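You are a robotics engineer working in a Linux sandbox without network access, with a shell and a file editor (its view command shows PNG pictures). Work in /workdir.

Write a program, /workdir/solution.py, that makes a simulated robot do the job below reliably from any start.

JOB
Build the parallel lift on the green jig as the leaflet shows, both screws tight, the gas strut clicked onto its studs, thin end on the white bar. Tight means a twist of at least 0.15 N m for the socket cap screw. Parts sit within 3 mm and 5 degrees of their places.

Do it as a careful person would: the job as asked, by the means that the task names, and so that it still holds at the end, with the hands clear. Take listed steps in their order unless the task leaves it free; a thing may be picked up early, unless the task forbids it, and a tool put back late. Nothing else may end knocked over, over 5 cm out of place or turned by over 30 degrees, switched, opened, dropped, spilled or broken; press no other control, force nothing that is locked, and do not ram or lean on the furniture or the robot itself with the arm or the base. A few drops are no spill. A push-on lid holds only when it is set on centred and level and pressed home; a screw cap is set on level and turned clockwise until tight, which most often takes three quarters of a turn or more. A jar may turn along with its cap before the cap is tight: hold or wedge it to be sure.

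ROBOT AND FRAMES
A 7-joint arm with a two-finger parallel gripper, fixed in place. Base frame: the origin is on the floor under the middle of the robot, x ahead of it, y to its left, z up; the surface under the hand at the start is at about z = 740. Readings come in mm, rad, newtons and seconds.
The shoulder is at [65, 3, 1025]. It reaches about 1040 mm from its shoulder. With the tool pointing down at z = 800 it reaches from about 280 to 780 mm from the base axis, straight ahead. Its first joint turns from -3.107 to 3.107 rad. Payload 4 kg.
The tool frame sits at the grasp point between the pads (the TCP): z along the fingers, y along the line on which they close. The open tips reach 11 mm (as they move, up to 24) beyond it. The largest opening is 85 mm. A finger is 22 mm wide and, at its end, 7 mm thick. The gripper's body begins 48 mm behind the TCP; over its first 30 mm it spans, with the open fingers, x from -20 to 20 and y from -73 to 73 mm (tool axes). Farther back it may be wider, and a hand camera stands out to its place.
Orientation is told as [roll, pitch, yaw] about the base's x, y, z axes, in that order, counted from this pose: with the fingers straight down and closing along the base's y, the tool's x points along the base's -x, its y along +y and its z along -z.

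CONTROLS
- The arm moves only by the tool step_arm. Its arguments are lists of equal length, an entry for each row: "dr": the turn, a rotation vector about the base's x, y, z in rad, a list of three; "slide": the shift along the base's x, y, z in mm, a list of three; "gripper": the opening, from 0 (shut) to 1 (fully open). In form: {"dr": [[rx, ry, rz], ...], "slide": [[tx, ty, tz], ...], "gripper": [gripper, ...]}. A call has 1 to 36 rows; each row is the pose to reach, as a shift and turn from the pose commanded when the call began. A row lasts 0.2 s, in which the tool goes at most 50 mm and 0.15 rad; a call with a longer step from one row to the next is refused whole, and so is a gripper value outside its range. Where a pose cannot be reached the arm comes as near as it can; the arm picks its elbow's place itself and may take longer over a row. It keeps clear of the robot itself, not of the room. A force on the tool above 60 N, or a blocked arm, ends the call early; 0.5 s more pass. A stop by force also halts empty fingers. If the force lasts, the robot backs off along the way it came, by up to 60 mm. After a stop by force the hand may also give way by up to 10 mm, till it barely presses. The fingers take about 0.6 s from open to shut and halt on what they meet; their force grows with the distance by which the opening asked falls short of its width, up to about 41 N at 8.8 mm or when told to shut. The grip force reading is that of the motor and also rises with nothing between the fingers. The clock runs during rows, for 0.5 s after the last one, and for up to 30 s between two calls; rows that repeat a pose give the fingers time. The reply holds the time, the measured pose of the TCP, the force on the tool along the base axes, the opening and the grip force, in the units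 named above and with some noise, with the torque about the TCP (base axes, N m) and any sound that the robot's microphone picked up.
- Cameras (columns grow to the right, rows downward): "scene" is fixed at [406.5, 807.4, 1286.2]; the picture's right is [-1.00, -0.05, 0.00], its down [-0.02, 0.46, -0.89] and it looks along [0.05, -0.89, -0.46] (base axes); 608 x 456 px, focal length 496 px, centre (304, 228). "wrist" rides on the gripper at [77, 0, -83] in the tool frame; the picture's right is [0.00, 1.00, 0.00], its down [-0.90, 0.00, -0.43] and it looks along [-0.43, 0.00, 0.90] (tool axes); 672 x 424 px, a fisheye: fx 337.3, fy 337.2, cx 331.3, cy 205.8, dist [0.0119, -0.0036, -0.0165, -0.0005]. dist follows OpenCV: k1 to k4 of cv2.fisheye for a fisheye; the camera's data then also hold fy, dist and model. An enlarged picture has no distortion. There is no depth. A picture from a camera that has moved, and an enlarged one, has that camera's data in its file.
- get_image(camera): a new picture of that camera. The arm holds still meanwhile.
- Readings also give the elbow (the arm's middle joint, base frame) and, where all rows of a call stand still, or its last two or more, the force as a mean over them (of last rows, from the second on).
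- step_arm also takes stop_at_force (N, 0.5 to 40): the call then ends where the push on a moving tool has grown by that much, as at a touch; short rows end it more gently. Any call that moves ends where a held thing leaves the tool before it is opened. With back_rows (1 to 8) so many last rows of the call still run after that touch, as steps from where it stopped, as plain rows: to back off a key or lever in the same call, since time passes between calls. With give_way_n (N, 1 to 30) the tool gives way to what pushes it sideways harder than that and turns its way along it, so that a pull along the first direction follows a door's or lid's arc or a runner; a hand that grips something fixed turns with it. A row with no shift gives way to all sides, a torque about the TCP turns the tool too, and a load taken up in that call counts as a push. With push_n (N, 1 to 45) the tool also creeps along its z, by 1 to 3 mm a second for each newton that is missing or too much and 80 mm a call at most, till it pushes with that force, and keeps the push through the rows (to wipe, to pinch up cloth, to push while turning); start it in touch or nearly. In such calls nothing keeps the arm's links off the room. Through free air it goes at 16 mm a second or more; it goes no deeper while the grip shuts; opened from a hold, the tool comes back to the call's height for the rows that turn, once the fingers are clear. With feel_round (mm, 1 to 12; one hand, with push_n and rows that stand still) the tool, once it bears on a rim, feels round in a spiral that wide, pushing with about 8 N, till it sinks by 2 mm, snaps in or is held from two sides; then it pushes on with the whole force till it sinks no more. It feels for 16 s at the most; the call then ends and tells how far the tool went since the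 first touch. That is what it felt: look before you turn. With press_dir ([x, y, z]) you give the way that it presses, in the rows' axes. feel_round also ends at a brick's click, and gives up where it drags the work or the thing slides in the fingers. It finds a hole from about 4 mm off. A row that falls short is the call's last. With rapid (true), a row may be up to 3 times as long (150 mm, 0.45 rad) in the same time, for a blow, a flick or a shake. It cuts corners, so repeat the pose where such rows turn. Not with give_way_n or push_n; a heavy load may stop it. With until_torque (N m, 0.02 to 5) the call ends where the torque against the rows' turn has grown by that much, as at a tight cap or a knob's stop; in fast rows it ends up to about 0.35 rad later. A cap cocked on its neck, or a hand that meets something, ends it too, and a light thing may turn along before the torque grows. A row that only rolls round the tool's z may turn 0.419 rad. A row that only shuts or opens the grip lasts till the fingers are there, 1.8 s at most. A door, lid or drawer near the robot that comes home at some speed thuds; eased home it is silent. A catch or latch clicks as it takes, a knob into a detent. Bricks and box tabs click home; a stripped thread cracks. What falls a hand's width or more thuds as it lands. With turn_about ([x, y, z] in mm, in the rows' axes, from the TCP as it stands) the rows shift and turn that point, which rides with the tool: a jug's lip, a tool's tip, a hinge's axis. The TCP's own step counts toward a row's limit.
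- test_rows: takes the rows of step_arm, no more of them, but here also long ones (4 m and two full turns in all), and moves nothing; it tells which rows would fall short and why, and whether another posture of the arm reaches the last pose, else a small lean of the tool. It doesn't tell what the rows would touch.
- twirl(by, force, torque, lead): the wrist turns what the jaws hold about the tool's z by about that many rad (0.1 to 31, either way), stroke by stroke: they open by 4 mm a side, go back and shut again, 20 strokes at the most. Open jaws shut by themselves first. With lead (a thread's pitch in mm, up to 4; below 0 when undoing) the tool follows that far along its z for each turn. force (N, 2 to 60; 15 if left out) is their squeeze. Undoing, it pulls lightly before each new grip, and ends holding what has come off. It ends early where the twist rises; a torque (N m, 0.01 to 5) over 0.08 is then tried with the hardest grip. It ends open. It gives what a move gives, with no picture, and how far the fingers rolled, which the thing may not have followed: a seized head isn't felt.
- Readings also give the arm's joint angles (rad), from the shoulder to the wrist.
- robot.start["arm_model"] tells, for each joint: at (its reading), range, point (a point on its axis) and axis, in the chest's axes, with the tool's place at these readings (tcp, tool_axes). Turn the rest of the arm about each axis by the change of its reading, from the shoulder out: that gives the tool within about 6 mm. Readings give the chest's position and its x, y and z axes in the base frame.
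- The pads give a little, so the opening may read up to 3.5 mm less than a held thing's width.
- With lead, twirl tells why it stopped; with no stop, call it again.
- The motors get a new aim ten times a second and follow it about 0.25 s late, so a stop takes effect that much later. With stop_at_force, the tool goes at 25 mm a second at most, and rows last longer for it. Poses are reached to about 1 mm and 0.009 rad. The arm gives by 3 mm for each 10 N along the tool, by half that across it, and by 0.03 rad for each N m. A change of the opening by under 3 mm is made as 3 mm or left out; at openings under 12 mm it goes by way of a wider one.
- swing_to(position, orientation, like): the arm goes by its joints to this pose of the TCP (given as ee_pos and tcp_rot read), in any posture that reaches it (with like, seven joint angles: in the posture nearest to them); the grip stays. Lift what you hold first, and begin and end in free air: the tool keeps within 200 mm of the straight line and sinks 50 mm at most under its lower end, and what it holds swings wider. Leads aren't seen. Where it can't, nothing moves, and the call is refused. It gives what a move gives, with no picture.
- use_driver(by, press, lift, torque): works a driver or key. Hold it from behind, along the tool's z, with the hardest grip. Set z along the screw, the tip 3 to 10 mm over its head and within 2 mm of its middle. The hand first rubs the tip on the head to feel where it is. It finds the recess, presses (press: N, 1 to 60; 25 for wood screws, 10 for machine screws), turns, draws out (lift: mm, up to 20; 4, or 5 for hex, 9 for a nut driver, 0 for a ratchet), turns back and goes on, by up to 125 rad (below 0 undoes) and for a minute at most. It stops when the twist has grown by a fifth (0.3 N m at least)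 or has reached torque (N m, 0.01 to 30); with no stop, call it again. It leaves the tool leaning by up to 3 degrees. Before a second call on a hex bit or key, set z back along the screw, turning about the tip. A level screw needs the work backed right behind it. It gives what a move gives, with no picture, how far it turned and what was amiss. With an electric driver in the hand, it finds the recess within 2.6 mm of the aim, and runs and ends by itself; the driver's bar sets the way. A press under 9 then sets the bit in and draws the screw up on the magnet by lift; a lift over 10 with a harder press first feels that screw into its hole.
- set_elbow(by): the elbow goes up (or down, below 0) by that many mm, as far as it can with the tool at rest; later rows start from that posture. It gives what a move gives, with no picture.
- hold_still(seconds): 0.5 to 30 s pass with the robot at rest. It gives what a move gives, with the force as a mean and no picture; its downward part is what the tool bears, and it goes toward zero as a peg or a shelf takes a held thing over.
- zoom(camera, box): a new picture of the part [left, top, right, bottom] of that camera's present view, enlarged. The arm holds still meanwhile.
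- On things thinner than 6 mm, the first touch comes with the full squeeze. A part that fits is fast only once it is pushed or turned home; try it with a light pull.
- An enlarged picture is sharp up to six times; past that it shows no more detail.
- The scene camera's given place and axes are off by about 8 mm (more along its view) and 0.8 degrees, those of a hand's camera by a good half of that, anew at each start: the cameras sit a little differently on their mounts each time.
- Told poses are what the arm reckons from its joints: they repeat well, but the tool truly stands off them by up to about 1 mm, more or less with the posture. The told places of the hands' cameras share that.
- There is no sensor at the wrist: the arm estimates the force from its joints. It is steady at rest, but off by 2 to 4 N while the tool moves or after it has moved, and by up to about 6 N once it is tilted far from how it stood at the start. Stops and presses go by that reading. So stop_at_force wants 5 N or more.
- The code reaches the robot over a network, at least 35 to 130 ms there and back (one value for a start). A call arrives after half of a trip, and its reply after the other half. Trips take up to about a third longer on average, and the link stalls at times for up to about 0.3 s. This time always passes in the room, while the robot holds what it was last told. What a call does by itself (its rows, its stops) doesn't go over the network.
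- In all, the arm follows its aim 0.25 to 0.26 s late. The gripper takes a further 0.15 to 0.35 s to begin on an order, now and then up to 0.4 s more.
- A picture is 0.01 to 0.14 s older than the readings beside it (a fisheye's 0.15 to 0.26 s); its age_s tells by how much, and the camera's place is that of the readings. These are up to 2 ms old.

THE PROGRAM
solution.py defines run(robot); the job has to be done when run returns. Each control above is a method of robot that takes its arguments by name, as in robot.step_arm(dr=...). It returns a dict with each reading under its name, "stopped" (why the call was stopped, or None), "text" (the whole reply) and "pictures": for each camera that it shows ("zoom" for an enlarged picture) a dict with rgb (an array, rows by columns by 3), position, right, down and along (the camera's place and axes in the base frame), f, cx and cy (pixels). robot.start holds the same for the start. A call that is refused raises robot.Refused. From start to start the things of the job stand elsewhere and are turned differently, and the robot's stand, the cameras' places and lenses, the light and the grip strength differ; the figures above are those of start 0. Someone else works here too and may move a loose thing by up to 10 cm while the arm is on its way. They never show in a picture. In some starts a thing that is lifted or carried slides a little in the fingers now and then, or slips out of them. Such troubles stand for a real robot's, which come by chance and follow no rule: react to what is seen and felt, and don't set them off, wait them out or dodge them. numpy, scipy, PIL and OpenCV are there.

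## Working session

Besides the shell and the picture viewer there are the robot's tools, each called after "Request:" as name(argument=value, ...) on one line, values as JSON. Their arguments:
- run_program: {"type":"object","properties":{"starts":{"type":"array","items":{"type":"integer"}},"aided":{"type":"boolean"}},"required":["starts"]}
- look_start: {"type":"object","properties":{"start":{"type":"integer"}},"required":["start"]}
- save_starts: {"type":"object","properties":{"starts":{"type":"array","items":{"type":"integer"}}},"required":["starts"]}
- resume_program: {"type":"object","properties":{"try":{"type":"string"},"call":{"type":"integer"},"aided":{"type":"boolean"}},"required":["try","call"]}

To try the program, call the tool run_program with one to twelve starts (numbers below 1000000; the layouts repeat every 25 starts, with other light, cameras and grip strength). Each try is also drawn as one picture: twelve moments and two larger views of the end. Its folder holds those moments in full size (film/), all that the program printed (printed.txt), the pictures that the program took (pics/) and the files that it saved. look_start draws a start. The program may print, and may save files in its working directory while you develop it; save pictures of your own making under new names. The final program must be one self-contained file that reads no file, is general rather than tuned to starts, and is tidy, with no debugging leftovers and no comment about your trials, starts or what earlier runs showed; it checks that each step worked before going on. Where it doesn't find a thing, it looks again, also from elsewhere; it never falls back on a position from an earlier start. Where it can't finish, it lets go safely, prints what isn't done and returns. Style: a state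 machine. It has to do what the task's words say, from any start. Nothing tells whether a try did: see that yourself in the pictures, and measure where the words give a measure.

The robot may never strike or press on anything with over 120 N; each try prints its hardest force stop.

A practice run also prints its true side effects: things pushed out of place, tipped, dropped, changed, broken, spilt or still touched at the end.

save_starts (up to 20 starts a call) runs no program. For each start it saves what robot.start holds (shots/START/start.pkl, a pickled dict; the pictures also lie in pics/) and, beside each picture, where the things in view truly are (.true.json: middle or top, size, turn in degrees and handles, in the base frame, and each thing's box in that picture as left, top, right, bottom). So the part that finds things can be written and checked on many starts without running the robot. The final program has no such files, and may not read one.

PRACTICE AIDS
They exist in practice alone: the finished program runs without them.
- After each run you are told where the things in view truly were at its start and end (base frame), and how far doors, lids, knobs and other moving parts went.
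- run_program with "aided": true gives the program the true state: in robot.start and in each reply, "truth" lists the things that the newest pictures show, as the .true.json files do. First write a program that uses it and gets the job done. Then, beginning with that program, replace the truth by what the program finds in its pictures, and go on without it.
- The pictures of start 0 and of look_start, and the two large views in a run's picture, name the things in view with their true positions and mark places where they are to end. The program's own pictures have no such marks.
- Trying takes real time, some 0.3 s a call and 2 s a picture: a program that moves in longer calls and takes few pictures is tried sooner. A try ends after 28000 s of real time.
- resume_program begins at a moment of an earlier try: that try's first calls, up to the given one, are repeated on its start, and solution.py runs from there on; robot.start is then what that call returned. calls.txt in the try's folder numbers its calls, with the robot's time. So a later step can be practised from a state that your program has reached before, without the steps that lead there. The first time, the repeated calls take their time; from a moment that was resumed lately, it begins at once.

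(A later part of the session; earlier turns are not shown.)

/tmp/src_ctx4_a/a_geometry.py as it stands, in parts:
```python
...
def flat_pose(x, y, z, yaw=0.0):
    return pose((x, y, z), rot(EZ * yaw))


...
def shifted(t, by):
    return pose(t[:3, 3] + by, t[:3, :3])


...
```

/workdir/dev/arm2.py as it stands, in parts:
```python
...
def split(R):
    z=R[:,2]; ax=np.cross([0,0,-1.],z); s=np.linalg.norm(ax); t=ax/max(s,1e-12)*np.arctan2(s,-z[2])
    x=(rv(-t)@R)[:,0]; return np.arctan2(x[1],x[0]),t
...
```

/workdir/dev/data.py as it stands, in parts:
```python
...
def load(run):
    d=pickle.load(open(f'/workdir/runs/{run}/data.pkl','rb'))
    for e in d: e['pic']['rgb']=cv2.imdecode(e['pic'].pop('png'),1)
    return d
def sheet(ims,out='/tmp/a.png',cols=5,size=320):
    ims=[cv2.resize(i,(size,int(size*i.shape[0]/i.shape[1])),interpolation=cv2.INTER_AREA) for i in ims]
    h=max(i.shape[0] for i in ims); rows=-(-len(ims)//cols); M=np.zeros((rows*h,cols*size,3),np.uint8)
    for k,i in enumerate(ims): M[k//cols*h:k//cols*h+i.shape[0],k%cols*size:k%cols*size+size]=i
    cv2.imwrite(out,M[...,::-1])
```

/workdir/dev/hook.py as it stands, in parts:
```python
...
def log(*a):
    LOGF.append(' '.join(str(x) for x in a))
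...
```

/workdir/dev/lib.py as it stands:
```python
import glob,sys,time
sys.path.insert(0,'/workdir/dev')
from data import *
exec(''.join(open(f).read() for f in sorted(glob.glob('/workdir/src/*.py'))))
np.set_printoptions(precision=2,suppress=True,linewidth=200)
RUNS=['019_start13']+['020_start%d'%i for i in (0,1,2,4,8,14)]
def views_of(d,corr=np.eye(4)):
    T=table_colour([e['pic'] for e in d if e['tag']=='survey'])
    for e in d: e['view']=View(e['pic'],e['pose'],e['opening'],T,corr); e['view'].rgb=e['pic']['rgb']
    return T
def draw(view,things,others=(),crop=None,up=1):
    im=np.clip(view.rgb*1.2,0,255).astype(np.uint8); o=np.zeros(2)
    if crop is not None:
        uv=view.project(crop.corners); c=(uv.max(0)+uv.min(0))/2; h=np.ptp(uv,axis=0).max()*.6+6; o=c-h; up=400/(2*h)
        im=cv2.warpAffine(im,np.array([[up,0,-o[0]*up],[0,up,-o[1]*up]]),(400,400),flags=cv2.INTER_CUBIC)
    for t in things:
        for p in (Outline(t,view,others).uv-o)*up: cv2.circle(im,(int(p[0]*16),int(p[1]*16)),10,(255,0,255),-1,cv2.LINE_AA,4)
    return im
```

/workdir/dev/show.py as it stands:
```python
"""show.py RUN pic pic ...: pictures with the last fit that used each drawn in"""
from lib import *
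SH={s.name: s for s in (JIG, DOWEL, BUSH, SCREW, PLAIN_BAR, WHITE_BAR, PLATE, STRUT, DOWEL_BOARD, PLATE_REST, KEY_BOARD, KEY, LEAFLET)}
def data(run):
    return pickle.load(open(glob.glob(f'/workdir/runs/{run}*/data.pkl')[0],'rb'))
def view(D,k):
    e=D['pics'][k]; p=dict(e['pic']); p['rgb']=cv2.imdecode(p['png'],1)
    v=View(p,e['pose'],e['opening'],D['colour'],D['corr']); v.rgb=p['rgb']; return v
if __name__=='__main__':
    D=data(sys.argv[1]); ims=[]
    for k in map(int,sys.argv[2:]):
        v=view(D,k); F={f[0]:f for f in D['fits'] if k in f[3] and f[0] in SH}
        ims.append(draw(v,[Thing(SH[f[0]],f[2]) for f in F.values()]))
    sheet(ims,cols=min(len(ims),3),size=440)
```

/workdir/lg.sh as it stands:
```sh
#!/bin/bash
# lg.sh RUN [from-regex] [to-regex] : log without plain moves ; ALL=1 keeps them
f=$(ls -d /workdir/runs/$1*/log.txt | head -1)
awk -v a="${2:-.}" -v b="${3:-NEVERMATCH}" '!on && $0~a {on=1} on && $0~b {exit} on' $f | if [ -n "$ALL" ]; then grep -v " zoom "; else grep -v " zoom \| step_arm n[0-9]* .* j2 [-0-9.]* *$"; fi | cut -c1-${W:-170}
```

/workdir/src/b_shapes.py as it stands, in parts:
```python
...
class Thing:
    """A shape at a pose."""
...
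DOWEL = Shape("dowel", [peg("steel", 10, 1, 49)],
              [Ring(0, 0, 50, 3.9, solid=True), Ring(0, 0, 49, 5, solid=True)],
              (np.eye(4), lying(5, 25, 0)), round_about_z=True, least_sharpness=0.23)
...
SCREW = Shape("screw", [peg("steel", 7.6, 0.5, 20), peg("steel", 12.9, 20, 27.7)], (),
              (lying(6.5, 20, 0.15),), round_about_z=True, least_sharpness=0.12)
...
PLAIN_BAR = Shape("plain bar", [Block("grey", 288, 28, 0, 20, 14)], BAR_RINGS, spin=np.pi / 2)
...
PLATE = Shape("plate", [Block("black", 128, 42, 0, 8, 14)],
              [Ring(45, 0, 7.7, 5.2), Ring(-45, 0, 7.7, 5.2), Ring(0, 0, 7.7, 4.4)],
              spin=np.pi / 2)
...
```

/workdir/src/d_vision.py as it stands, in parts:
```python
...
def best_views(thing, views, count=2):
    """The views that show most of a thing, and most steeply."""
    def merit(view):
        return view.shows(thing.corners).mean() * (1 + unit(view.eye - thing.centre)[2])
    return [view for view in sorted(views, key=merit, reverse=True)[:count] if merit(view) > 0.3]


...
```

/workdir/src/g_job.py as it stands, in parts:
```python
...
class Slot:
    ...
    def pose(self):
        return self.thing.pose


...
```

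```bash
cd /workdir; grep -c . /tmp/o1 /tmp/o2; grep "start\|FAIL\|None" /tmp/o1 /tmp/o2; cat /tmp/o1 /tmp/o2 | awk '{print $NF, $1,$2,$3,$4}' | sort -rn | head -5
```

```text
/tmp/o1:17
/tmp/o2:16
/tmp/o1:019_start13
/tmp/o1:020_start0
/tmp/o1:020_start1
/tmp/o2:020_start2
/tmp/o2:020_start4
/tmp/o2:020_start8
29.6s plate 2: plate stage
020_start8 020_start8   
020_start4 020_start4   
020_start2 020_start2   
020_start1 020_start1   
```

Request:
run_program(starts=[19,9,10,14,1,5], aided=true)

```text
start 19: the program ran to its end; ended at 1150 s after 595 calls; force stops 0; side effects: none; picture: runs/034_start19/film.png
truly, at the start (base frame, mm): ground pivot dowel middle [487.0, 420.0, 769.0], turned -90.0 degrees; flanged bush middle [644.0, 349.0, 753.0], turned 41.0 degrees; ground pivot dowel middle [487.0, 370.0, 769.0], turned -90.0 degrees; flanged bush middle [659.0, 538.0, 753.0], turned -26.0 degrees; ground pivot dowel middle [487.0, 320.0, 769.0], turned -90.0 degrees; flanged bush middle [566.0, 564.0, 753.0], turned -117.0 degrees; ground pivot dowel middle [487.0, 270.0, 769.0], turned -90.0 degrees; flanged bush middle [416.0, 380.0, 753.0], turned -147.0 degrees; plain lift bar middle [469.0, 17.0, 750.0], turned -88.0 degrees; studded lift bar middle [618.0, 205.0, 760.0], turned 3.0 degrees; lift side plate middle [571.0, -285.0, 760.0], turned -1.0 degrees; lift side plate middle [643.0, -287.0, 760.0], turned -1.0 degrees; socket cap screw middle [483.0, -171.0, 745.0], turned -77.0 degrees; socket cap screw middle [428.0, -378.0, 745.0], turned 150.0 degrees; short gas strut middle [729.0, -284.0, 749.0], turned -63.0 degrees; pin and bush board middle [515.0, 345.0, 747.0], turned -90.0 degrees
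truly, at the end (base frame, mm): ground pivot dowel middle [729.0, 124.0, 773.0], turned -135.0 degrees; flanged bush middle [644.0, 349.0, 753.0], turned 41.0 degrees; ground pivot dowel middle [638.0, 124.0, 773.0], turned -112.0 degrees; flanged bush middle [659.0, 538.0, 753.0], turned -26.0 degrees; ground pivot dowel middle [652.0, -124.0, 773.0], turned -10.0 degrees; flanged bush middle [566.0, 564.0, 753.0], turned -117.0 degrees; ground pivot dowel middle [562.0, -124.0, 773.0], turned -135.0 degrees; flanged bush middle [416.0, 380.0, 753.0], turned -147.0 degrees; plain lift bar middle [600.0, -1.0, 770.0], turned -107.0 degrees; studded lift bar middle [702.0, 45.0, 770.0], turned -101.0 degrees; lift side plate middle [571.0, -285.0, 760.0], turned -1.0 degrees; lift side plate middle [643.0, -287.0, 760.0], turned -1.0 degrees; socket cap screw middle [483.0, -171.0, 745.0], turned -77.0 degrees; socket cap screw middle [428.0, -378.0, 745.0], turned 150.0 degrees; short gas strut middle [729.0, -284.0, 749.0], turned -63.0 degrees; t-handle hex key middle [485.0, -418.0, 795.0], turned -91.0 degrees
aim: the arm did not get where it was sent (None)
take: the plain bar has been moved
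aim: the plain bar has left the fingers
aim: the arm did not get where it was sent (None)
choose: no white bar is to be reached
choose: no white bar is to be reached
choose: no white bar is to be reached
choose: no white bar is to be reached
choose: no white bar is to be reached
inspect: the white bar is not where it was seen
choose: no white bar is to be reached
choose: no white bar is to be reached
Not done: white bar, bush 1, bush 2, bush 3, bush 4, plate 1, plate 2, screw 1, screw 2, strut

start 9: the program ran to its end; ended at 1728 s after 927 calls; force stops 0; side effects: none; picture: runs/034_start9/film.png
truly, at the start (base frame, mm): ground pivot dowel middle [437.0, 420.0, 769.0], turned -90.0 degrees; flanged bush middle [597.0, 229.0, 753.0], turned -129.0 degrees; ground pivot dowel middle [437.0, 370.0, 769.0], turned -90.0 degrees; flanged bush middle [606.0, 379.0, 753.0], turned -62.0 degrees; ground pivot dowel middle [437.0, 320.0, 769.0], turned -90.0 degrees; flanged bush middle [583.0, 492.0, 753.0], turned -49.0 degrees; ground pivot dowel middle [437.0, 270.0, 769.0], turned -90.0 degrees; flanged bush middle [482.0, 206.0, 753.0], turned 33.0 degrees; plain lift bar middle [402.0, -24.0, 750.0], turned 87.0 degrees; studded lift bar middle [664.0, 391.0, 760.0], turned -87.0 degrees; lift side plate middle [535.0, -323.0, 760.0], turned 6.0 degrees; lift side plate middle [606.0, -316.0, 760.0], turned 6.0 degrees; socket cap screw middle [669.0, -204.0, 745.0], turned -75.0 degrees; socket cap screw middle [474.0, -200.0, 745.0], turned -100.0 degrees; short gas strut middle [774.0, -361.0, 749.0], turned 86.0 degrees; pin and bush board middle [465.0, 345.0, 747.0], turned -90.0 degrees
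truly, at the end (base frame, mm): ground pivot dowel middle [678.0, 124.0, 773.0], turned -112.0 degrees; flanged bush middle [678.0, 124.0, 773.0], turned -129.0 degrees; ground pivot dowel middle [512.0, -124.0, 773.0], turned 102.0 degrees; flanged bush middle [588.0, 125.0, 773.0], turned -85.0 degrees; ground pivot dowel middle [602.0, -124.0, 773.0], turned -125.0 degrees; flanged bush middle [602.0, -124.0, 773.0], turned -118.0 degrees; ground pivot dowel middle [588.0, 125.0, 773.0], turned -113.0 degrees; flanged bush middle [470.0, 114.0, 756.0], turned 91.0 degrees; plain lift bar middle [550.0, 0.0, 770.0], turned -107.0 degrees; studded lift bar middle [640.0, 0.0, 780.0], turned -107.0 degrees; lift side plate middle [535.0, -323.0, 760.0], turned 6.0 degrees; lift side plate middle [606.0, -316.0, 760.0], turned 6.0 degrees; socket cap screw middle [669.0, -204.0, 745.0], turned -75.0 degrees; socket cap screw middle [474.0, -200.0, 745.0], turned -100.0 degrees; short gas strut middle [774.0, -361.0, 749.0], turned 86.0 degrees; pin and bush board middle [465.0, 345.0, 747.0], turned -90.0 degrees
aim: the dowel has left the fingers
aim: the arm did not get where it was sent (stopped in row 12: the held thing left the tool; the commanded pose is now the measured one)
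inspect: the dowel is not where it was seen
aim: the bush has left the fingers
aim: the arm did not get where it was sent (None)
inspect: the bush is not where it was seen
choose: no bush is to be reached
choose: no bush is to be reached
choose: no bush is to be reached
choose: no bush is to be reached
solution.py:1173: RuntimeWarning: invalid value encountered in arccos
  strain += 1.5 * np.arccos(-(SIGHT_LINES @ tool[2, :3]).min())
choose: no bush is to be reached
inspect: the bush is not where it was seen
inspect: the bush is not where it was seen
Not done: bush 4, plate 1, plate 2, screw 1, screw 2, strut

start 10: the program ran to its end; ended at 1033 s after 485 calls; force stops 0; side effects: none; picture: runs/034_start10/film.png
truly, at the start (base frame, mm): ground pivot dowel middle [456.0, 417.0, 769.0], turned -94.0 degrees; flanged bush middle [497.0, 187.0, 753.0], turned 135.0 degrees; ground pivot dowel middle [452.0, 367.0, 769.0], turned -94.0 degrees; flanged bush middle [695.0, 133.0, 753.0], turned 17.0 degrees; ground pivot dowel middle [449.0, 317.0, 769.0], turned -94.0 degrees; flanged bush middle [406.0, 187.0, 753.0], turned -24.0 degrees; ground pivot dowel middle [445.0, 267.0, 769.0], turned -94.0 degrees; flanged bush middle [449.0, -1.0, 753.0], turned -10.0 degrees; plain lift bar middle [380.0, -15.0, 750.0], turned 97.0 degrees; studded lift bar middle [637.0, 312.0, 760.0], turned -111.0 degrees; lift side plate middle [539.0, -350.0, 760.0], turned 0.0 degrees; lift side plate middle [611.0, -350.0, 760.0], turned 0.0 degrees; socket cap screw middle [665.0, -285.0, 745.0], turned 151.0 degrees; socket cap screw middle [418.0, -239.0, 745.0], turned 151.0 degrees; short gas strut middle [731.0, -290.0, 749.0], turned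 -102.0 degrees; pin and bush board middle [478.0, 340.0, 747.0], turned -94.0 degrees
truly, at the end (base frame, mm): ground pivot dowel middle [678.0, 74.0, 773.0], turned -140.0 degrees; flanged bush middle [497.0, 187.0, 753.0], turned 135.0 degrees; ground pivot dowel middle [469.0, -576.0, 745.0], turned -30.0 degrees; flanged bush middle [695.0, 133.0, 753.0], turned 17.0 degrees; ground pivot dowel middle [588.0, 74.0, 773.0], turned -140.0 degrees; flanged bush middle [406.0, 187.0, 753.0], turned -24.0 degrees; ground pivot dowel middle [602.0, -174.0, 773.0], turned -162.0 degrees; flanged bush middle [449.0, -1.0, 753.0], turned -10.0 degrees; plain lift bar middle [380.0, -15.0, 750.0], turned 97.0 degrees; studded lift bar middle [637.0, 312.0, 760.0], turned -111.0 degrees; lift side plate middle [539.0, -350.0, 760.0], turned 0.0 degrees; lift side plate middle [611.0, -350.0, 760.0], turned 0.0 degrees; socket cap screw middle [665.0, -285.0, 745.0], turned 151.0 degrees; socket cap screw middle [418.0, -239.0, 745.0], turned 151.0 degrees; short gas strut middle [731.0, -290.0, 749.0], turned -102.0 degrees; pin and bush board middle [478.0, 339.0, 747.0], turned -94.0 degrees
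aim: the dowel has left the fingers
aim: the arm did not get where it was sent (None)
inspect: the dowel is not where it was seen
inspect: the dowel is not where it was seen
inspect: the dowel is not where it was seen
choose: no dowel is to be reached
take: the dowel has been moved
inspect: the dowel is not where it was seen
choose: no dowel is to be reached
inspect: the dowel is not where it was seen
Not done: dowel 4, plain bar, white bar, bush 1, bush 2, bush 3, bush 4, plate 1, plate 2, screw 1, screw 2, strut

start 14: the program ran to its end; ended at 1145 s after 586 calls; force stops 0; side effects: none; picture: runs/034_start14/film.png
truly, at the start (base frame, mm): ground pivot dowel middle [497.0, 376.0, 769.0], turned -85.0 degrees; flanged bush middle [553.0, 381.0, 756.0], turned -85.0 degrees; ground pivot dowel middle [502.0, 327.0, 769.0], turned -85.0 degrees; flanged bush middle [630.0, 174.0, 753.0], turned 14.0 degrees; ground pivot dowel middle [506.0, 277.0, 769.0], turned -85.0 degrees; flanged bush middle [503.0, 150.0, 753.0], turned 97.0 degrees; ground pivot dowel middle [511.0, 227.0, 769.0], turned -85.0 degrees; flanged bush middle [791.0, 291.0, 753.0], turned 47.0 degrees; plain lift bar middle [511.0, -46.0, 750.0], turned 92.0 degrees; studded lift bar middle [682.0, 349.0, 760.0], turned -85.0 degrees; lift side plate middle [623.0, -333.0, 760.0], turned -5.0 degrees; lift side plate middle [695.0, -338.0, 760.0], turned -5.0 degrees; socket cap screw middle [455.0, -235.0, 745.0], turned -109.0 degrees; socket cap screw middle [461.0, -358.0, 745.0], turned 175.0 degrees; short gas strut middle [869.0, -294.0, 749.0], turned 32.0 degrees; pin and bush board middle [532.0, 304.0, 747.0], turned -85.0 degrees
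truly, at the end (base frame, mm): ground pivot dowel middle [779.0, 74.0, 773.0], turned -124.0 degrees; flanged bush middle [552.0, 381.0, 756.0], turned -85.0 degrees; ground pivot dowel middle [688.0, 74.0, 773.0], turned -130.0 degrees; flanged bush middle [630.0, 174.0, 753.0], turned 14.0 degrees; ground pivot dowel middle [702.0, -175.0, 773.0], turned -128.0 degrees; flanged bush middle [503.0, 150.0, 753.0], turned 97.0 degrees; ground pivot dowel middle [612.0, -174.0, 773.0], turned -57.0 degrees; flanged bush middle [791.0, 291.0, 753.0], turned 47.0 degrees; plain lift bar middle [650.0, -50.0, 770.0], turned -107.0 degrees; studded lift bar middle [760.0, 41.0, 773.0], turned -105.0 degrees; lift side plate middle [623.0, -333.0, 760.0], turned -5.0 degrees; lift side plate middle [695.0, -338.0, 760.0], turned -5.0 degrees; socket cap screw middle [455.0, -235.0, 745.0], turned -109.0 degrees; socket cap screw middle [461.0, -358.0, 745.0], turned 175.0 degrees; short gas strut middle [869.0, -294.0, 749.0], turned 32.0 degrees; t-handle hex key middle [538.0, -419.0, 795.0], turned -91.0 degrees
aim: the dowel has left the fingers
take: the dowel has been moved
aim: the arm did not get where it was sent (None)
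choose: no white bar is to be reached
choose: no white bar is to be reached
choose: no white bar is to be reached
solution.py:1173: RuntimeWarning: invalid value encountered in arccos
  strain += 1.5 * np.arccos(-(SIGHT_LINES @ tool[2, :3]).min())
choose: no white bar is to be reached
choose: no white bar is to be reached
inspect: the white bar is not where it was seen
choose: no white bar is to be reached
choose: no white bar is to be reached
Not done: white bar, bush 1, bush 2, bush 3, bush 4, plate 1, plate 2, screw 1, screw 2, strut

start 1: the program ran to its end; ended at 2132 s after 1087 calls; force stops 0; side effects: lft bush1 on the floor; picture: runs/034_start1/film.png
truly, at the start (base frame, mm): ground pivot dowel middle [519.0, 307.0, 769.0], turned -92.0 degrees; flanged bush middle [783.0, 242.0, 753.0], turned 157.0 degrees; ground pivot dowel middle [517.0, 257.0, 769.0], turned -92.0 degrees; flanged bush middle [580.0, 413.0, 753.0], turned -53.0 degrees; ground pivot dowel middle [515.0, 207.0, 769.0], turned -92.0 degrees; flanged bush middle [473.0, 13.0, 753.0], turned -55.0 degrees; ground pivot dowel middle [513.0, 157.0, 769.0], turned -92.0 degrees; flanged bush middle [519.0, 49.0, 753.0], turned 106.0 degrees; plain lift bar middle [527.0, -137.0, 750.0], turned -87.0 degrees; studded lift bar middle [666.0, 246.0, 760.0], turned 85.0 degrees; lift side plate middle [637.0, -389.0, 760.0], turned -17.0 degrees; lift side plate middle [705.0, -410.0, 760.0], turned -17.0 degrees; socket cap screw middle [477.0, -352.0, 745.0], turned 159.0 degrees; socket cap screw middle [576.0, -261.0, 745.0], turned -167.0 degrees; short gas strut middle [926.0, -416.0, 749.0], turned -63.0 degrees; pin and bush board middle [544.0, 231.0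, 747.0], turned -92.0 degrees
truly, at the end (base frame, mm): ground pivot dowel middle [778.0, 24.0, 773.0], turned -139.0 degrees; flanged bush middle [702.0, -225.0, 773.0], turned 112.0 degrees; ground pivot dowel middle [612.0, -224.0, 773.0], turned 170.0 degrees; ground pivot dowel middle [702.0, -225.0, 773.0], turned 87.0 degrees; flanged bush middle [688.0, 24.0, 773.0], turned -56.0 degrees; ground pivot dowel middle [688.0, 24.0, 773.0], turned -116.0 degrees; flanged bush middle [778.0, 24.0, 773.0], turned 150.0 degrees; plain lift bar middle [650.0, -100.0, 770.0], turned 73.0 degrees; studded lift bar middle [740.0, -100.0, 780.0], turned -107.0 degrees; lift side plate middle [637.0, -389.0, 760.0], turned -17.0 degrees; lift side plate middle [705.0, -410.0, 760.0], turned -17.0 degrees; socket cap screw middle [477.0, -352.0, 745.0], turned 159.0 degrees; socket cap screw middle [576.0, -261.0, 745.0], turned -167.0 degrees; short gas strut middle [926.0, -416.0, 749.0], turned -63.0 degrees; pin and bush board middle [544.0, 231.0, 747.0], turned -92.0 degrees; lift leaflet middle [946.0, -12.0, 873.0], turned -82.0 degrees
aim: the arm did not get where it was sent (None)
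aim: the arm did not get where it was sent (None)
aim: the arm did not get where it was sent (None)
insert: the bush has left the fingers
inspect: the bush is not where it was seen
solution.py:1173: RuntimeWarning: invalid value encountered in arccos
  strain += 1.5 * np.arccos(-(SIGHT_LINES @ tool[2, :3]).min())
take: the bush has been moved
aim: the arm did not get where it was sent (None)
insert: the bush has left the fingers
choose: no bush is to be reached
choose: no bush is to be reached
choose: no bush is to be reached
choose: no bush is to be reached
choose: no bush is to be reached
choose: no bush is to be reached
choose: no bush is to be reached
choose: no bush is to be reached
Not done: bush 4, plate 1, plate 2, screw 1, screw 2, strut

start 5: the program ran to its end; ended at 1804 s after 972 calls; force stops 0; side effects: none; picture: runs/034_start5/film.png
truly, at the start (base frame, mm): ground pivot dowel middle [412.0, 359.0, 769.0], turned -83.0 degrees; flanged bush middle [657.0, 138.0, 753.0], turned -97.0 degrees; ground pivot dowel middle [418.0, 309.0, 769.0], turned -83.0 degrees; flanged bush middle [437.0, 138.0, 753.0], turned -170.0 degrees; ground pivot dowel middle [424.0, 259.0, 769.0], turned -83.0 degrees; flanged bush middle [398.0, 80.0, 753.0], turned -18.0 degrees; ground pivot dowel middle [430.0, 210.0, 769.0], turned -83.0 degrees; flanged bush middle [731.0, -98.0, 753.0], turned 162.0 degrees; plain lift bar middle [430.0, -133.0, 750.0], turned -93.0 degrees; studded lift bar middle [579.0, 236.0, 760.0], turned -97.0 degrees; lift side plate middle [586.0, -407.0, 760.0], turned -21.0 degrees; lift side plate middle [653.0, -432.0, 760.0], turned -21.0 degrees; socket cap screw middle [504.0, -416.0, 745.0],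 turned 109.0 degrees; socket cap screw middle [761.0, -293.0, 745.0], turned -6.0 degrees; short gas strut middle [831.0, -414.0, 749.0], turned 74.0 degrees; pin and bush board middle [449.0, 288.0, 747.0], turned -83.0 degrees
truly, at the end (base frame, mm): ground pivot dowel middle [678.0, 25.0, 773.0], turned -127.0 degrees; flanged bush middle [678.0, 25.0, 773.0], turned 168.0 degrees; ground pivot dowel middle [512.0, -224.0, 773.0], turned -150.0 degrees; ground pivot dowel middle [602.0, -224.0, 773.0], turned -127.0 degrees; plain lift bar middle [550.0, -99.0, 770.0], turned 73.0 degrees; studded lift bar middle [640.0, -99.0, 780.0], turned 73.0 degrees; lift side plate middle [633.0, 25.0, 790.0], turned 90.0 degrees; lift side plate middle [557.0, -224.0, 790.0], turned 90.0 degrees; socket cap screw middle [468.0, -452.0, 745.0], turned -44.0 degrees; socket cap screw middle [633.0, 24.0, 788.0], turned -67.0 degrees; short gas strut middle [831.0, -414.0, 749.0], turned 74.0 degrees; lift leaflet middle [868.0, -33.0, 873.0], turned -87.0 degrees; pin and bush board middle [448.0, 288.0, 747.0], turned -83.0 degrees
aim: the arm did not get where it was sent (None)
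aim: the arm did not get where it was sent (None)
aim: the arm did not get where it was sent (None)
choose: no screw is to be reached
choose: no screw is to be reached
choose: no screw is to be reached
choose: no screw is to be reached
choose: no screw is to be reached
choose: no screw is to be reached
choose: no screw is to be reached
inspect: the screw is not where it was seen
Not done: screw 2, strut
```

```bash
cd /workdir; cat > dev/drops.py <<'E'
import sys,re,glob,pickle,numpy as np
WORD={'dowel':'dowel','bush':'flanged bush','screw':'cap screw','plate':'lift side plate','strut':'strut','plain':'plain','white':'studded'}
def cases(runs):
  for f in sorted(sum((glob.glob('/workdir/runs/%s*/log.txt'%a) for a in runs),[])):
    D=pickle.load(open(f.replace('log.txt','data.pkl'),'rb')); L=open(f).read().split('\n'); run=f.split('/')[-2]
    for i,l in enumerate(L):
        m=re.search(r'DROPPED (.*) near \[(.*)\] pic (\d+)',l)
        if not m: continue
        k=int(m[3]); at=np.array(m[2].split(),float); w=WORD[m[1].split()[0]]
        before={tuple(t['centre']) for e in D['pics'][:k] for t in e['truth'] if w in t['name']}
        new={(tuple(t['centre']),t['tilt']) for e in D['pics'][k:k+10] for t in e['truth'] if w in t['name'] and min(np.linalg.norm(np.subtract(t['centre'],b)) for b in before)>3}
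        ev=[]
        for x in L[i+1:]:
            if 'DROPPED' in x: break
            if x.startswith('== choose') and not x.startswith('== choose '+m[1]): break
            if x.startswith('!!'): ev.append('!'+x.split()[1])
            if x.startswith('== lay_down'): ev.append('lay')
            if x.startswith('== insert'): ev.append('ins')
        yield run,m[1],k,at,new,ev,D
if __name__=='__main__':
    for run,name,k,at,new,ev,D in cases(sys.argv[1:]):
        jig=D['snaps'][min(D['snaps'])]['jig'][:3,3]
        print(run,name,'pic',k,'at',(at-jig).round(),'->',[((np.array(c)-jig).round().tolist(),t) for c,t in new],' '.join(ev[1:]))
E
python dev/drops.py 034
```

```text
034_start1 dowel 1 pic 19 at [-42. 230. 127.] -> [([-79.0, 222.0, 5.0], 90)] ins
034_start1 dowel 2 pic 37 at [-136.  254.  126.] -> [([-164.0, 301.0, 19.0], 90)] ins ins
034_start1 dowel 4 pic 59 at [-95. -66. 128.] -> [([-59.0, -90.0, 20.0], 71)] lay ins ins
034_start1 bush 1 pic 101 at [ 83. 125. 119.] -> [([59.0, 132.0, 33.0], 0)] !inspect ins ins
034_start1 bush 3 pic 150 at [ 14. -36. 134.] -> [([-13.0, -54.0, 18.0], 79)] lay ins ins
034_start1 bush 4 pic 174 at [ -89. -140.  104.] -> [([-50.0, -796.0, -728.0], 180)] !choose !choose !choose !choose !choose !choose !choose !choose
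034_start10 dowel 2 pic 23 at [-67. 157. 125.] -> [([-40.0, 146.0, 14.0], 90)] lay ins ins
034_start10 dowel 4 pic 49 at [ -4.  18. 122.] -> [([1.0, -21.0, 14.0], 90)] lay !inspect !inspect !inspect !choose !take !inspect !choose !inspect
034_start14 dowel 2 pic 23 at [-68. 125. 125.] -> [([-56.0, 86.0, 13.0], 90)] !take lay ins ins
034_start14 white bar pic 74 at [ 52.  77. 104.] -> [([65.0, 92.0, 33.0], 91)] !choose !choose !choose !choose !choose !inspect !choose !choose
034_start19 dowel 3 pic 27 at [-43. -26. 125.] -> [([-38.0, -74.0, 13.0], 90)] ins ins
034_start19 plain bar pic 67 at [-78.  16. 103.] -> [([-134.0, 34.0, 10.0], 0)] ins
034_start19 white bar pic 90 at [ 40.  27. 103.] -> [([57.0, 45.0, 30.0], 91)] !choose !choose !choose !choose !choose !inspect !choose !choose
034_start5 plain bar pic 36 at [-165.  -34.  103.] -> [] ins ins
034_start5 screw 1 pic 90 at [106.   9. 125.] -> [([74.0, -63.0, 13.0], 81)] lay ins
034_start5 screw 2 pic 112 at [-100. -326.  104.] -> [([-127.0, -353.0, 5.0], 81)] !choose !choose !choose !choose !choose !choose !choose !inspect
034_start9 dowel 1 pic 19 at [ 27. 101. 125.] -> [([12.0, 181.0, 9.0], 100)] ins !aim
034_start9 bush 2 pic 104 at [-65. 101. 164.] -> [([-117.0, 219.0, 10.0], 79)] ins ins
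034_start9 bush 4 pic 126 at [-79.  26. 131.] -> [([-126.0, 114.0, 16.0], 155)] !inspect !choose !choose !choose !choose !choose !inspect !inspect
```

```bash
cd /workdir/dev; python - <<'E'
from show import *
ims=[]
for run,k,c,sz in (('034_start14',74,(760,41,773),PLAIN_BAR),('034_start19',90,(702,45,770),PLAIN_BAR),('034_start9',126,(470,114,756),DOWEL),('034_start5',112,(468,-452,745),PLATE),('034_start10',-40,(469,-576,745),PLATE)):
    D=data(run); k%=len(D['pics']); V=[view(D,i) for i in range(k,min(k+25,len(D['pics'])))]
    big=Thing(sz,flat_pose(*c,1.3)); big.pose=shifted(big.pose,c-big.centre); small=Thing(SCREW,pose(c))
    B=best_views(big if sz is PLAIN_BAR else small,V,3); print(run,len(B))
    ims+=[draw(v,[],crop=big) for v in B[::2][:2 if sz is PLAIN_BAR or sz is DOWEL else 1]]
sheet(ims,cols=4,size=340)
E
cd ..; ALL=1 W=160 ./lg.sh 034_start10 "DROPPED dowel 4" | grep -v "^       [a-z]" | sed -n '/== take/,$p' | sed -n 1,60p
```

```text
034_start14 3
034_start19 3
034_start9 3
034_start5 3
034_start10 1
== take dowel 4 after call 288
   #289 step_arm n15  pos [596.8 -71.4 795.1] F [-0.2 -0.2 -1. ] w 64.4 j2 0.23  
      fit r3.0 f4 dowel [597.44 -71.33 751.04] yaw 63.7 sc 0.77 sh 0.27 wk 0.00 share 1.00 moved [ 0.01  0.02 -0.01] turn 0.0 pics [59, 60, 61, 62]
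      fit r0.5 f- dowel [596.62 -70.82 751.04] yaw 63.5 sc 0.62 sh 0.23 wk 0.00 share 1.00 moved [-0.83  0.5   0.  ] turn 0.2 pics [62]
   #291 step_arm n5  pos [597.6 -71.8 781.9] F [0.3 0.  0.1] w 64.4 j2 0.23  
   #292 step_arm n8 {'stop_at_force': 8.0} pos [597.  -72.2 769.9] F [ 0.5 -1.2 -0.2] w 64.4 j2 0.22  
   #293 step_arm n2  pos [597.1 -72.2 770.1] F [ 0.8 -1.2  0. ] w 50.2 j2 0.22  
   #294 step_arm n1  pos [597.4 -71.6 785.8] F [ 0.8  0.3 -2. ] w 50.2 j2 0.23  
      HELD ground pivot dowel at [597.0, -71.0, 769.0] in tool [-0.67  0.1  -2.06] yaw -26.0 tilt 90 belief tilt 90
== lay_down dowel 4 after call 294
   #295 step_arm n22  pos [ 461.3 -573.4  774.2] F [ 1.6  0.  -1.4] w 50.2 j2 0.21  
      HELD ground pivot dowel at [462.0, -573.0, 758.0] in tool [ 0.43 -0.12 -2.66] yaw -31.0 tilt 90 belief tilt 90
   #296 step_arm n7 {'stop_at_force': 8.0} pos [ 462.2 -572.7  765.8] F [ 0.9  0.1 -0.7] w 50.2 j2 0.21  
      HELD ground pivot dowel at [462.0, -572.0, 749.0] in tool [-0.62 -0.01 -2.06] yaw -30.0 tilt 90 belief tilt 90
   #297 step_arm n1  pos [ 462.3 -573.2  764.7] F [ 1.3 -0.1 -0.6] w 50.2 j2 0.21  
      HELD ground pivot dowel at [462.0, -572.0, 748.0] in tool [-0.95 -0.39 -2.16] yaw -30.0 tilt 90 belief tilt 90
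   #298 step_arm n1  pos [ 461.9 -572.9  763. ] F [ 0.2  0.  -0.1] w 50.2 j2 0.21  
      HELD ground pivot dowel at [462.0, -572.0, 746.0] in tool [-0.46 -0.33 -1.86] yaw -31.0 tilt 90 belief tilt 90
   #299 step_arm n1  pos [ 462.1 -572.7  761.8] F [-0.6 -0.1 -0.1] w 50.2 j2 0.21  
      HELD ground pivot dowel at [462.0, -572.0, 745.0] in tool [-0.53 -0.06 -2.06] yaw -30.0 tilt 90 belief tilt 90
   #300 step_arm n1  pos [ 462.1 -572.8  762. ] F [-0.7 -0.1  0. ] w 50.2 j2 0.21  
      HELD ground pivot dowel at [462.0, -572.0, 745.0] in tool [-0.58 -0.14 -1.86] yaw -30.0 tilt 90 belief tilt 90
== leave_on_table dowel 4 after call 300
   #301 step_arm n2  pos [ 462.1 -572.8  762. ] F [-0.6  0.   0.2] w 64.0 j2 0.21  
      HELD ground pivot dowel at [469.0, -576.0, 745.0] in tool [ 7.48 -0.18 -1.82] yaw -30.0 tilt 90 belief tilt 90
   #302 step_arm n2  pos [ 461.5 -573.5  787.6] F [ 0.  -0.3 -0.5] w 64.0 j2 0.21  
== choose dowel 4 after call 302
   move dowel [ 462.06 -572.47  743.84] final cost 1.0+0.8+1.2 open 24 24 from [692.06  -0.93 764.    -1.16  -0.78  -0.34] to [471.4   -0.34 790.64   2.3   -0.5
== inspect dowel 4 after call 302
   #303 step_arm n26  pos [ 502.  -502.3  814. ] F [-0.1 -0.8  1.4] w 24.1 j2 1.02  
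      fit r7.0 f- dowel [ 467.69 -576.98  743.84] yaw 59.8 sc 0.57 sh 0.19 wk 0.00 share 1.00 moved [ 5.62 -4.51  0.  ] turn 0.2 pics [63]
   #305 step_arm n25  pos [ 400.5 -555.6  827.5] F [-1.   0.3 -0.3] w 24.1 j2 -0.21  
   #307 step_arm n17  pos [ 482.9 -496.5  827.2] F [ 0.4 -0.6  0.9] w 24.1 j2 0.62  
      fit r6.0 f5 dowel [ 468.08 -576.89  743.75] yaw 60.8 sc 0.79 sh 0.19 wk 0.09 share 1.00 moved [-1.43 -0.91 -0.09] turn 5.4 pics [63, 64, 65]
      fit r2.0 f5 dowel [ 468.03 -576.96  743.77] yaw 60.9 sc 0.78 sh 0.19 wk 0.10 share 1.00 moved [-0.05 -0.07  0.02] turn 0.4 pics [63, 64, 65]
      fit r2.0 f- dowel [ 469.11 -575.53  743.84] yaw 59.7 sc 0.81 sh 0.19 wk 0.00 share 1.00 moved [1.07 1.43 0.  ] turn 1.3 pics [63, 64, 65]
!! inspect Trouble('the dowel is not where it was seen')
   move dowel [ 462.06 -572.47  743.84] final cost 1.0+0.8+1.2 open 24 24 from [692.06  -0.93 764.    -1.16  -0.78  -0.34] to [471.4   -0.34 790.64   2.3   -0.5
== recover dowel 4 after call 308
   #309 step_arm n2  pos [ 482.9 -496.3  849.4] F [ 0.6 -0.7  0.1] w 24.1 j2 0.62  
   #310 set_elbow n0 {'by': 200} pos [ 482.8 -496.1  848.8] F [ 0.3 -0.7  1.4] w 24.1 j2 0.11  
== survey dowel 4 after call 310
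   #311 step_arm n12  pos [ 271.4 -294.3  995.3] F [ 0.9  0.3 -0.4] w 85.1 j2 -0.06  
   #313 step_arm n10  pos [ 381.5 -165.7  995.5] F [ 0.6 -1.2 -0.4] w 85.1 j2 -0.27  
   #315 step_arm n10  pos [422.9   0.1 995. ] F [ 1.   0.3 -0.3] w 85.1 j2 -0.48  
   #317 step_arm n10  pos [381.5 165.2 995.2] F [ 0.9 -0.2 -1.3] w 85.1 j2 -0.69  
   #319 step_arm n10  pos [271.3 294.5 995.7] F [ 1.3  0.9 -2. ] w 85.1 j2 -0.91  
   #321 step_arm n11  pos [ 425.4  511.3 1066.6] F [ 0.7  0.4 -1.7] w 85.1 j2 -0.70  
   #323 step_arm n11  pos [ 618.1  287.1 1067.8] F [ 1.   0.4 -0.5] w 85.1 j2 -0.61  
   #325 step_arm n11  pos [ 687.6    0.7 1067.5] F [-0.4  0.6 -1.8] w 85.1 j2 -0.47  
   #327 step_arm n11  pos [ 618.6 -287.5 1067.8] F [ 1.1  0.9 -0.3] w 85.1 j2 -0.36  
   #329 step_arm n11  pos [ 425.3 -510.4 1067.4] F [ 2.7 -1.2 -0.7] w 85.1 j2 -0.23  
== find_parts dowel 4 after call 330
   cpu 43 s
== choose dowel 4 after call 330
   move dowel [ 467.6  -575.33  756.86] final cost 1.0+0.9+1.2 open 24 24 from [697.26  -0.93 777.03  -1.17  -0.78  -0.34] to [471.4   -0.34 790.64   2.3   -0.5
== inspect dowel 4 after call 330
   #331 step_arm n20  pos [ 505.6 -509.6  872.9] F [0.9 0.1 1. ] w 24.4 j2 0.52  
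      fit r7.0 f- dowel [ 470.62 -571.04  756.86] yaw -120.0 sc 0.42 sh 0.18 wk 0.00 share 1.00 moved [3.02 4.29 0.  ] turn 0.0 pics [76]
   #333 step_arm n25  pos [ 393.7 -577.4  840.7] F [-0.2  0.  -0.4] w 24.4 j2 -0.68  
```

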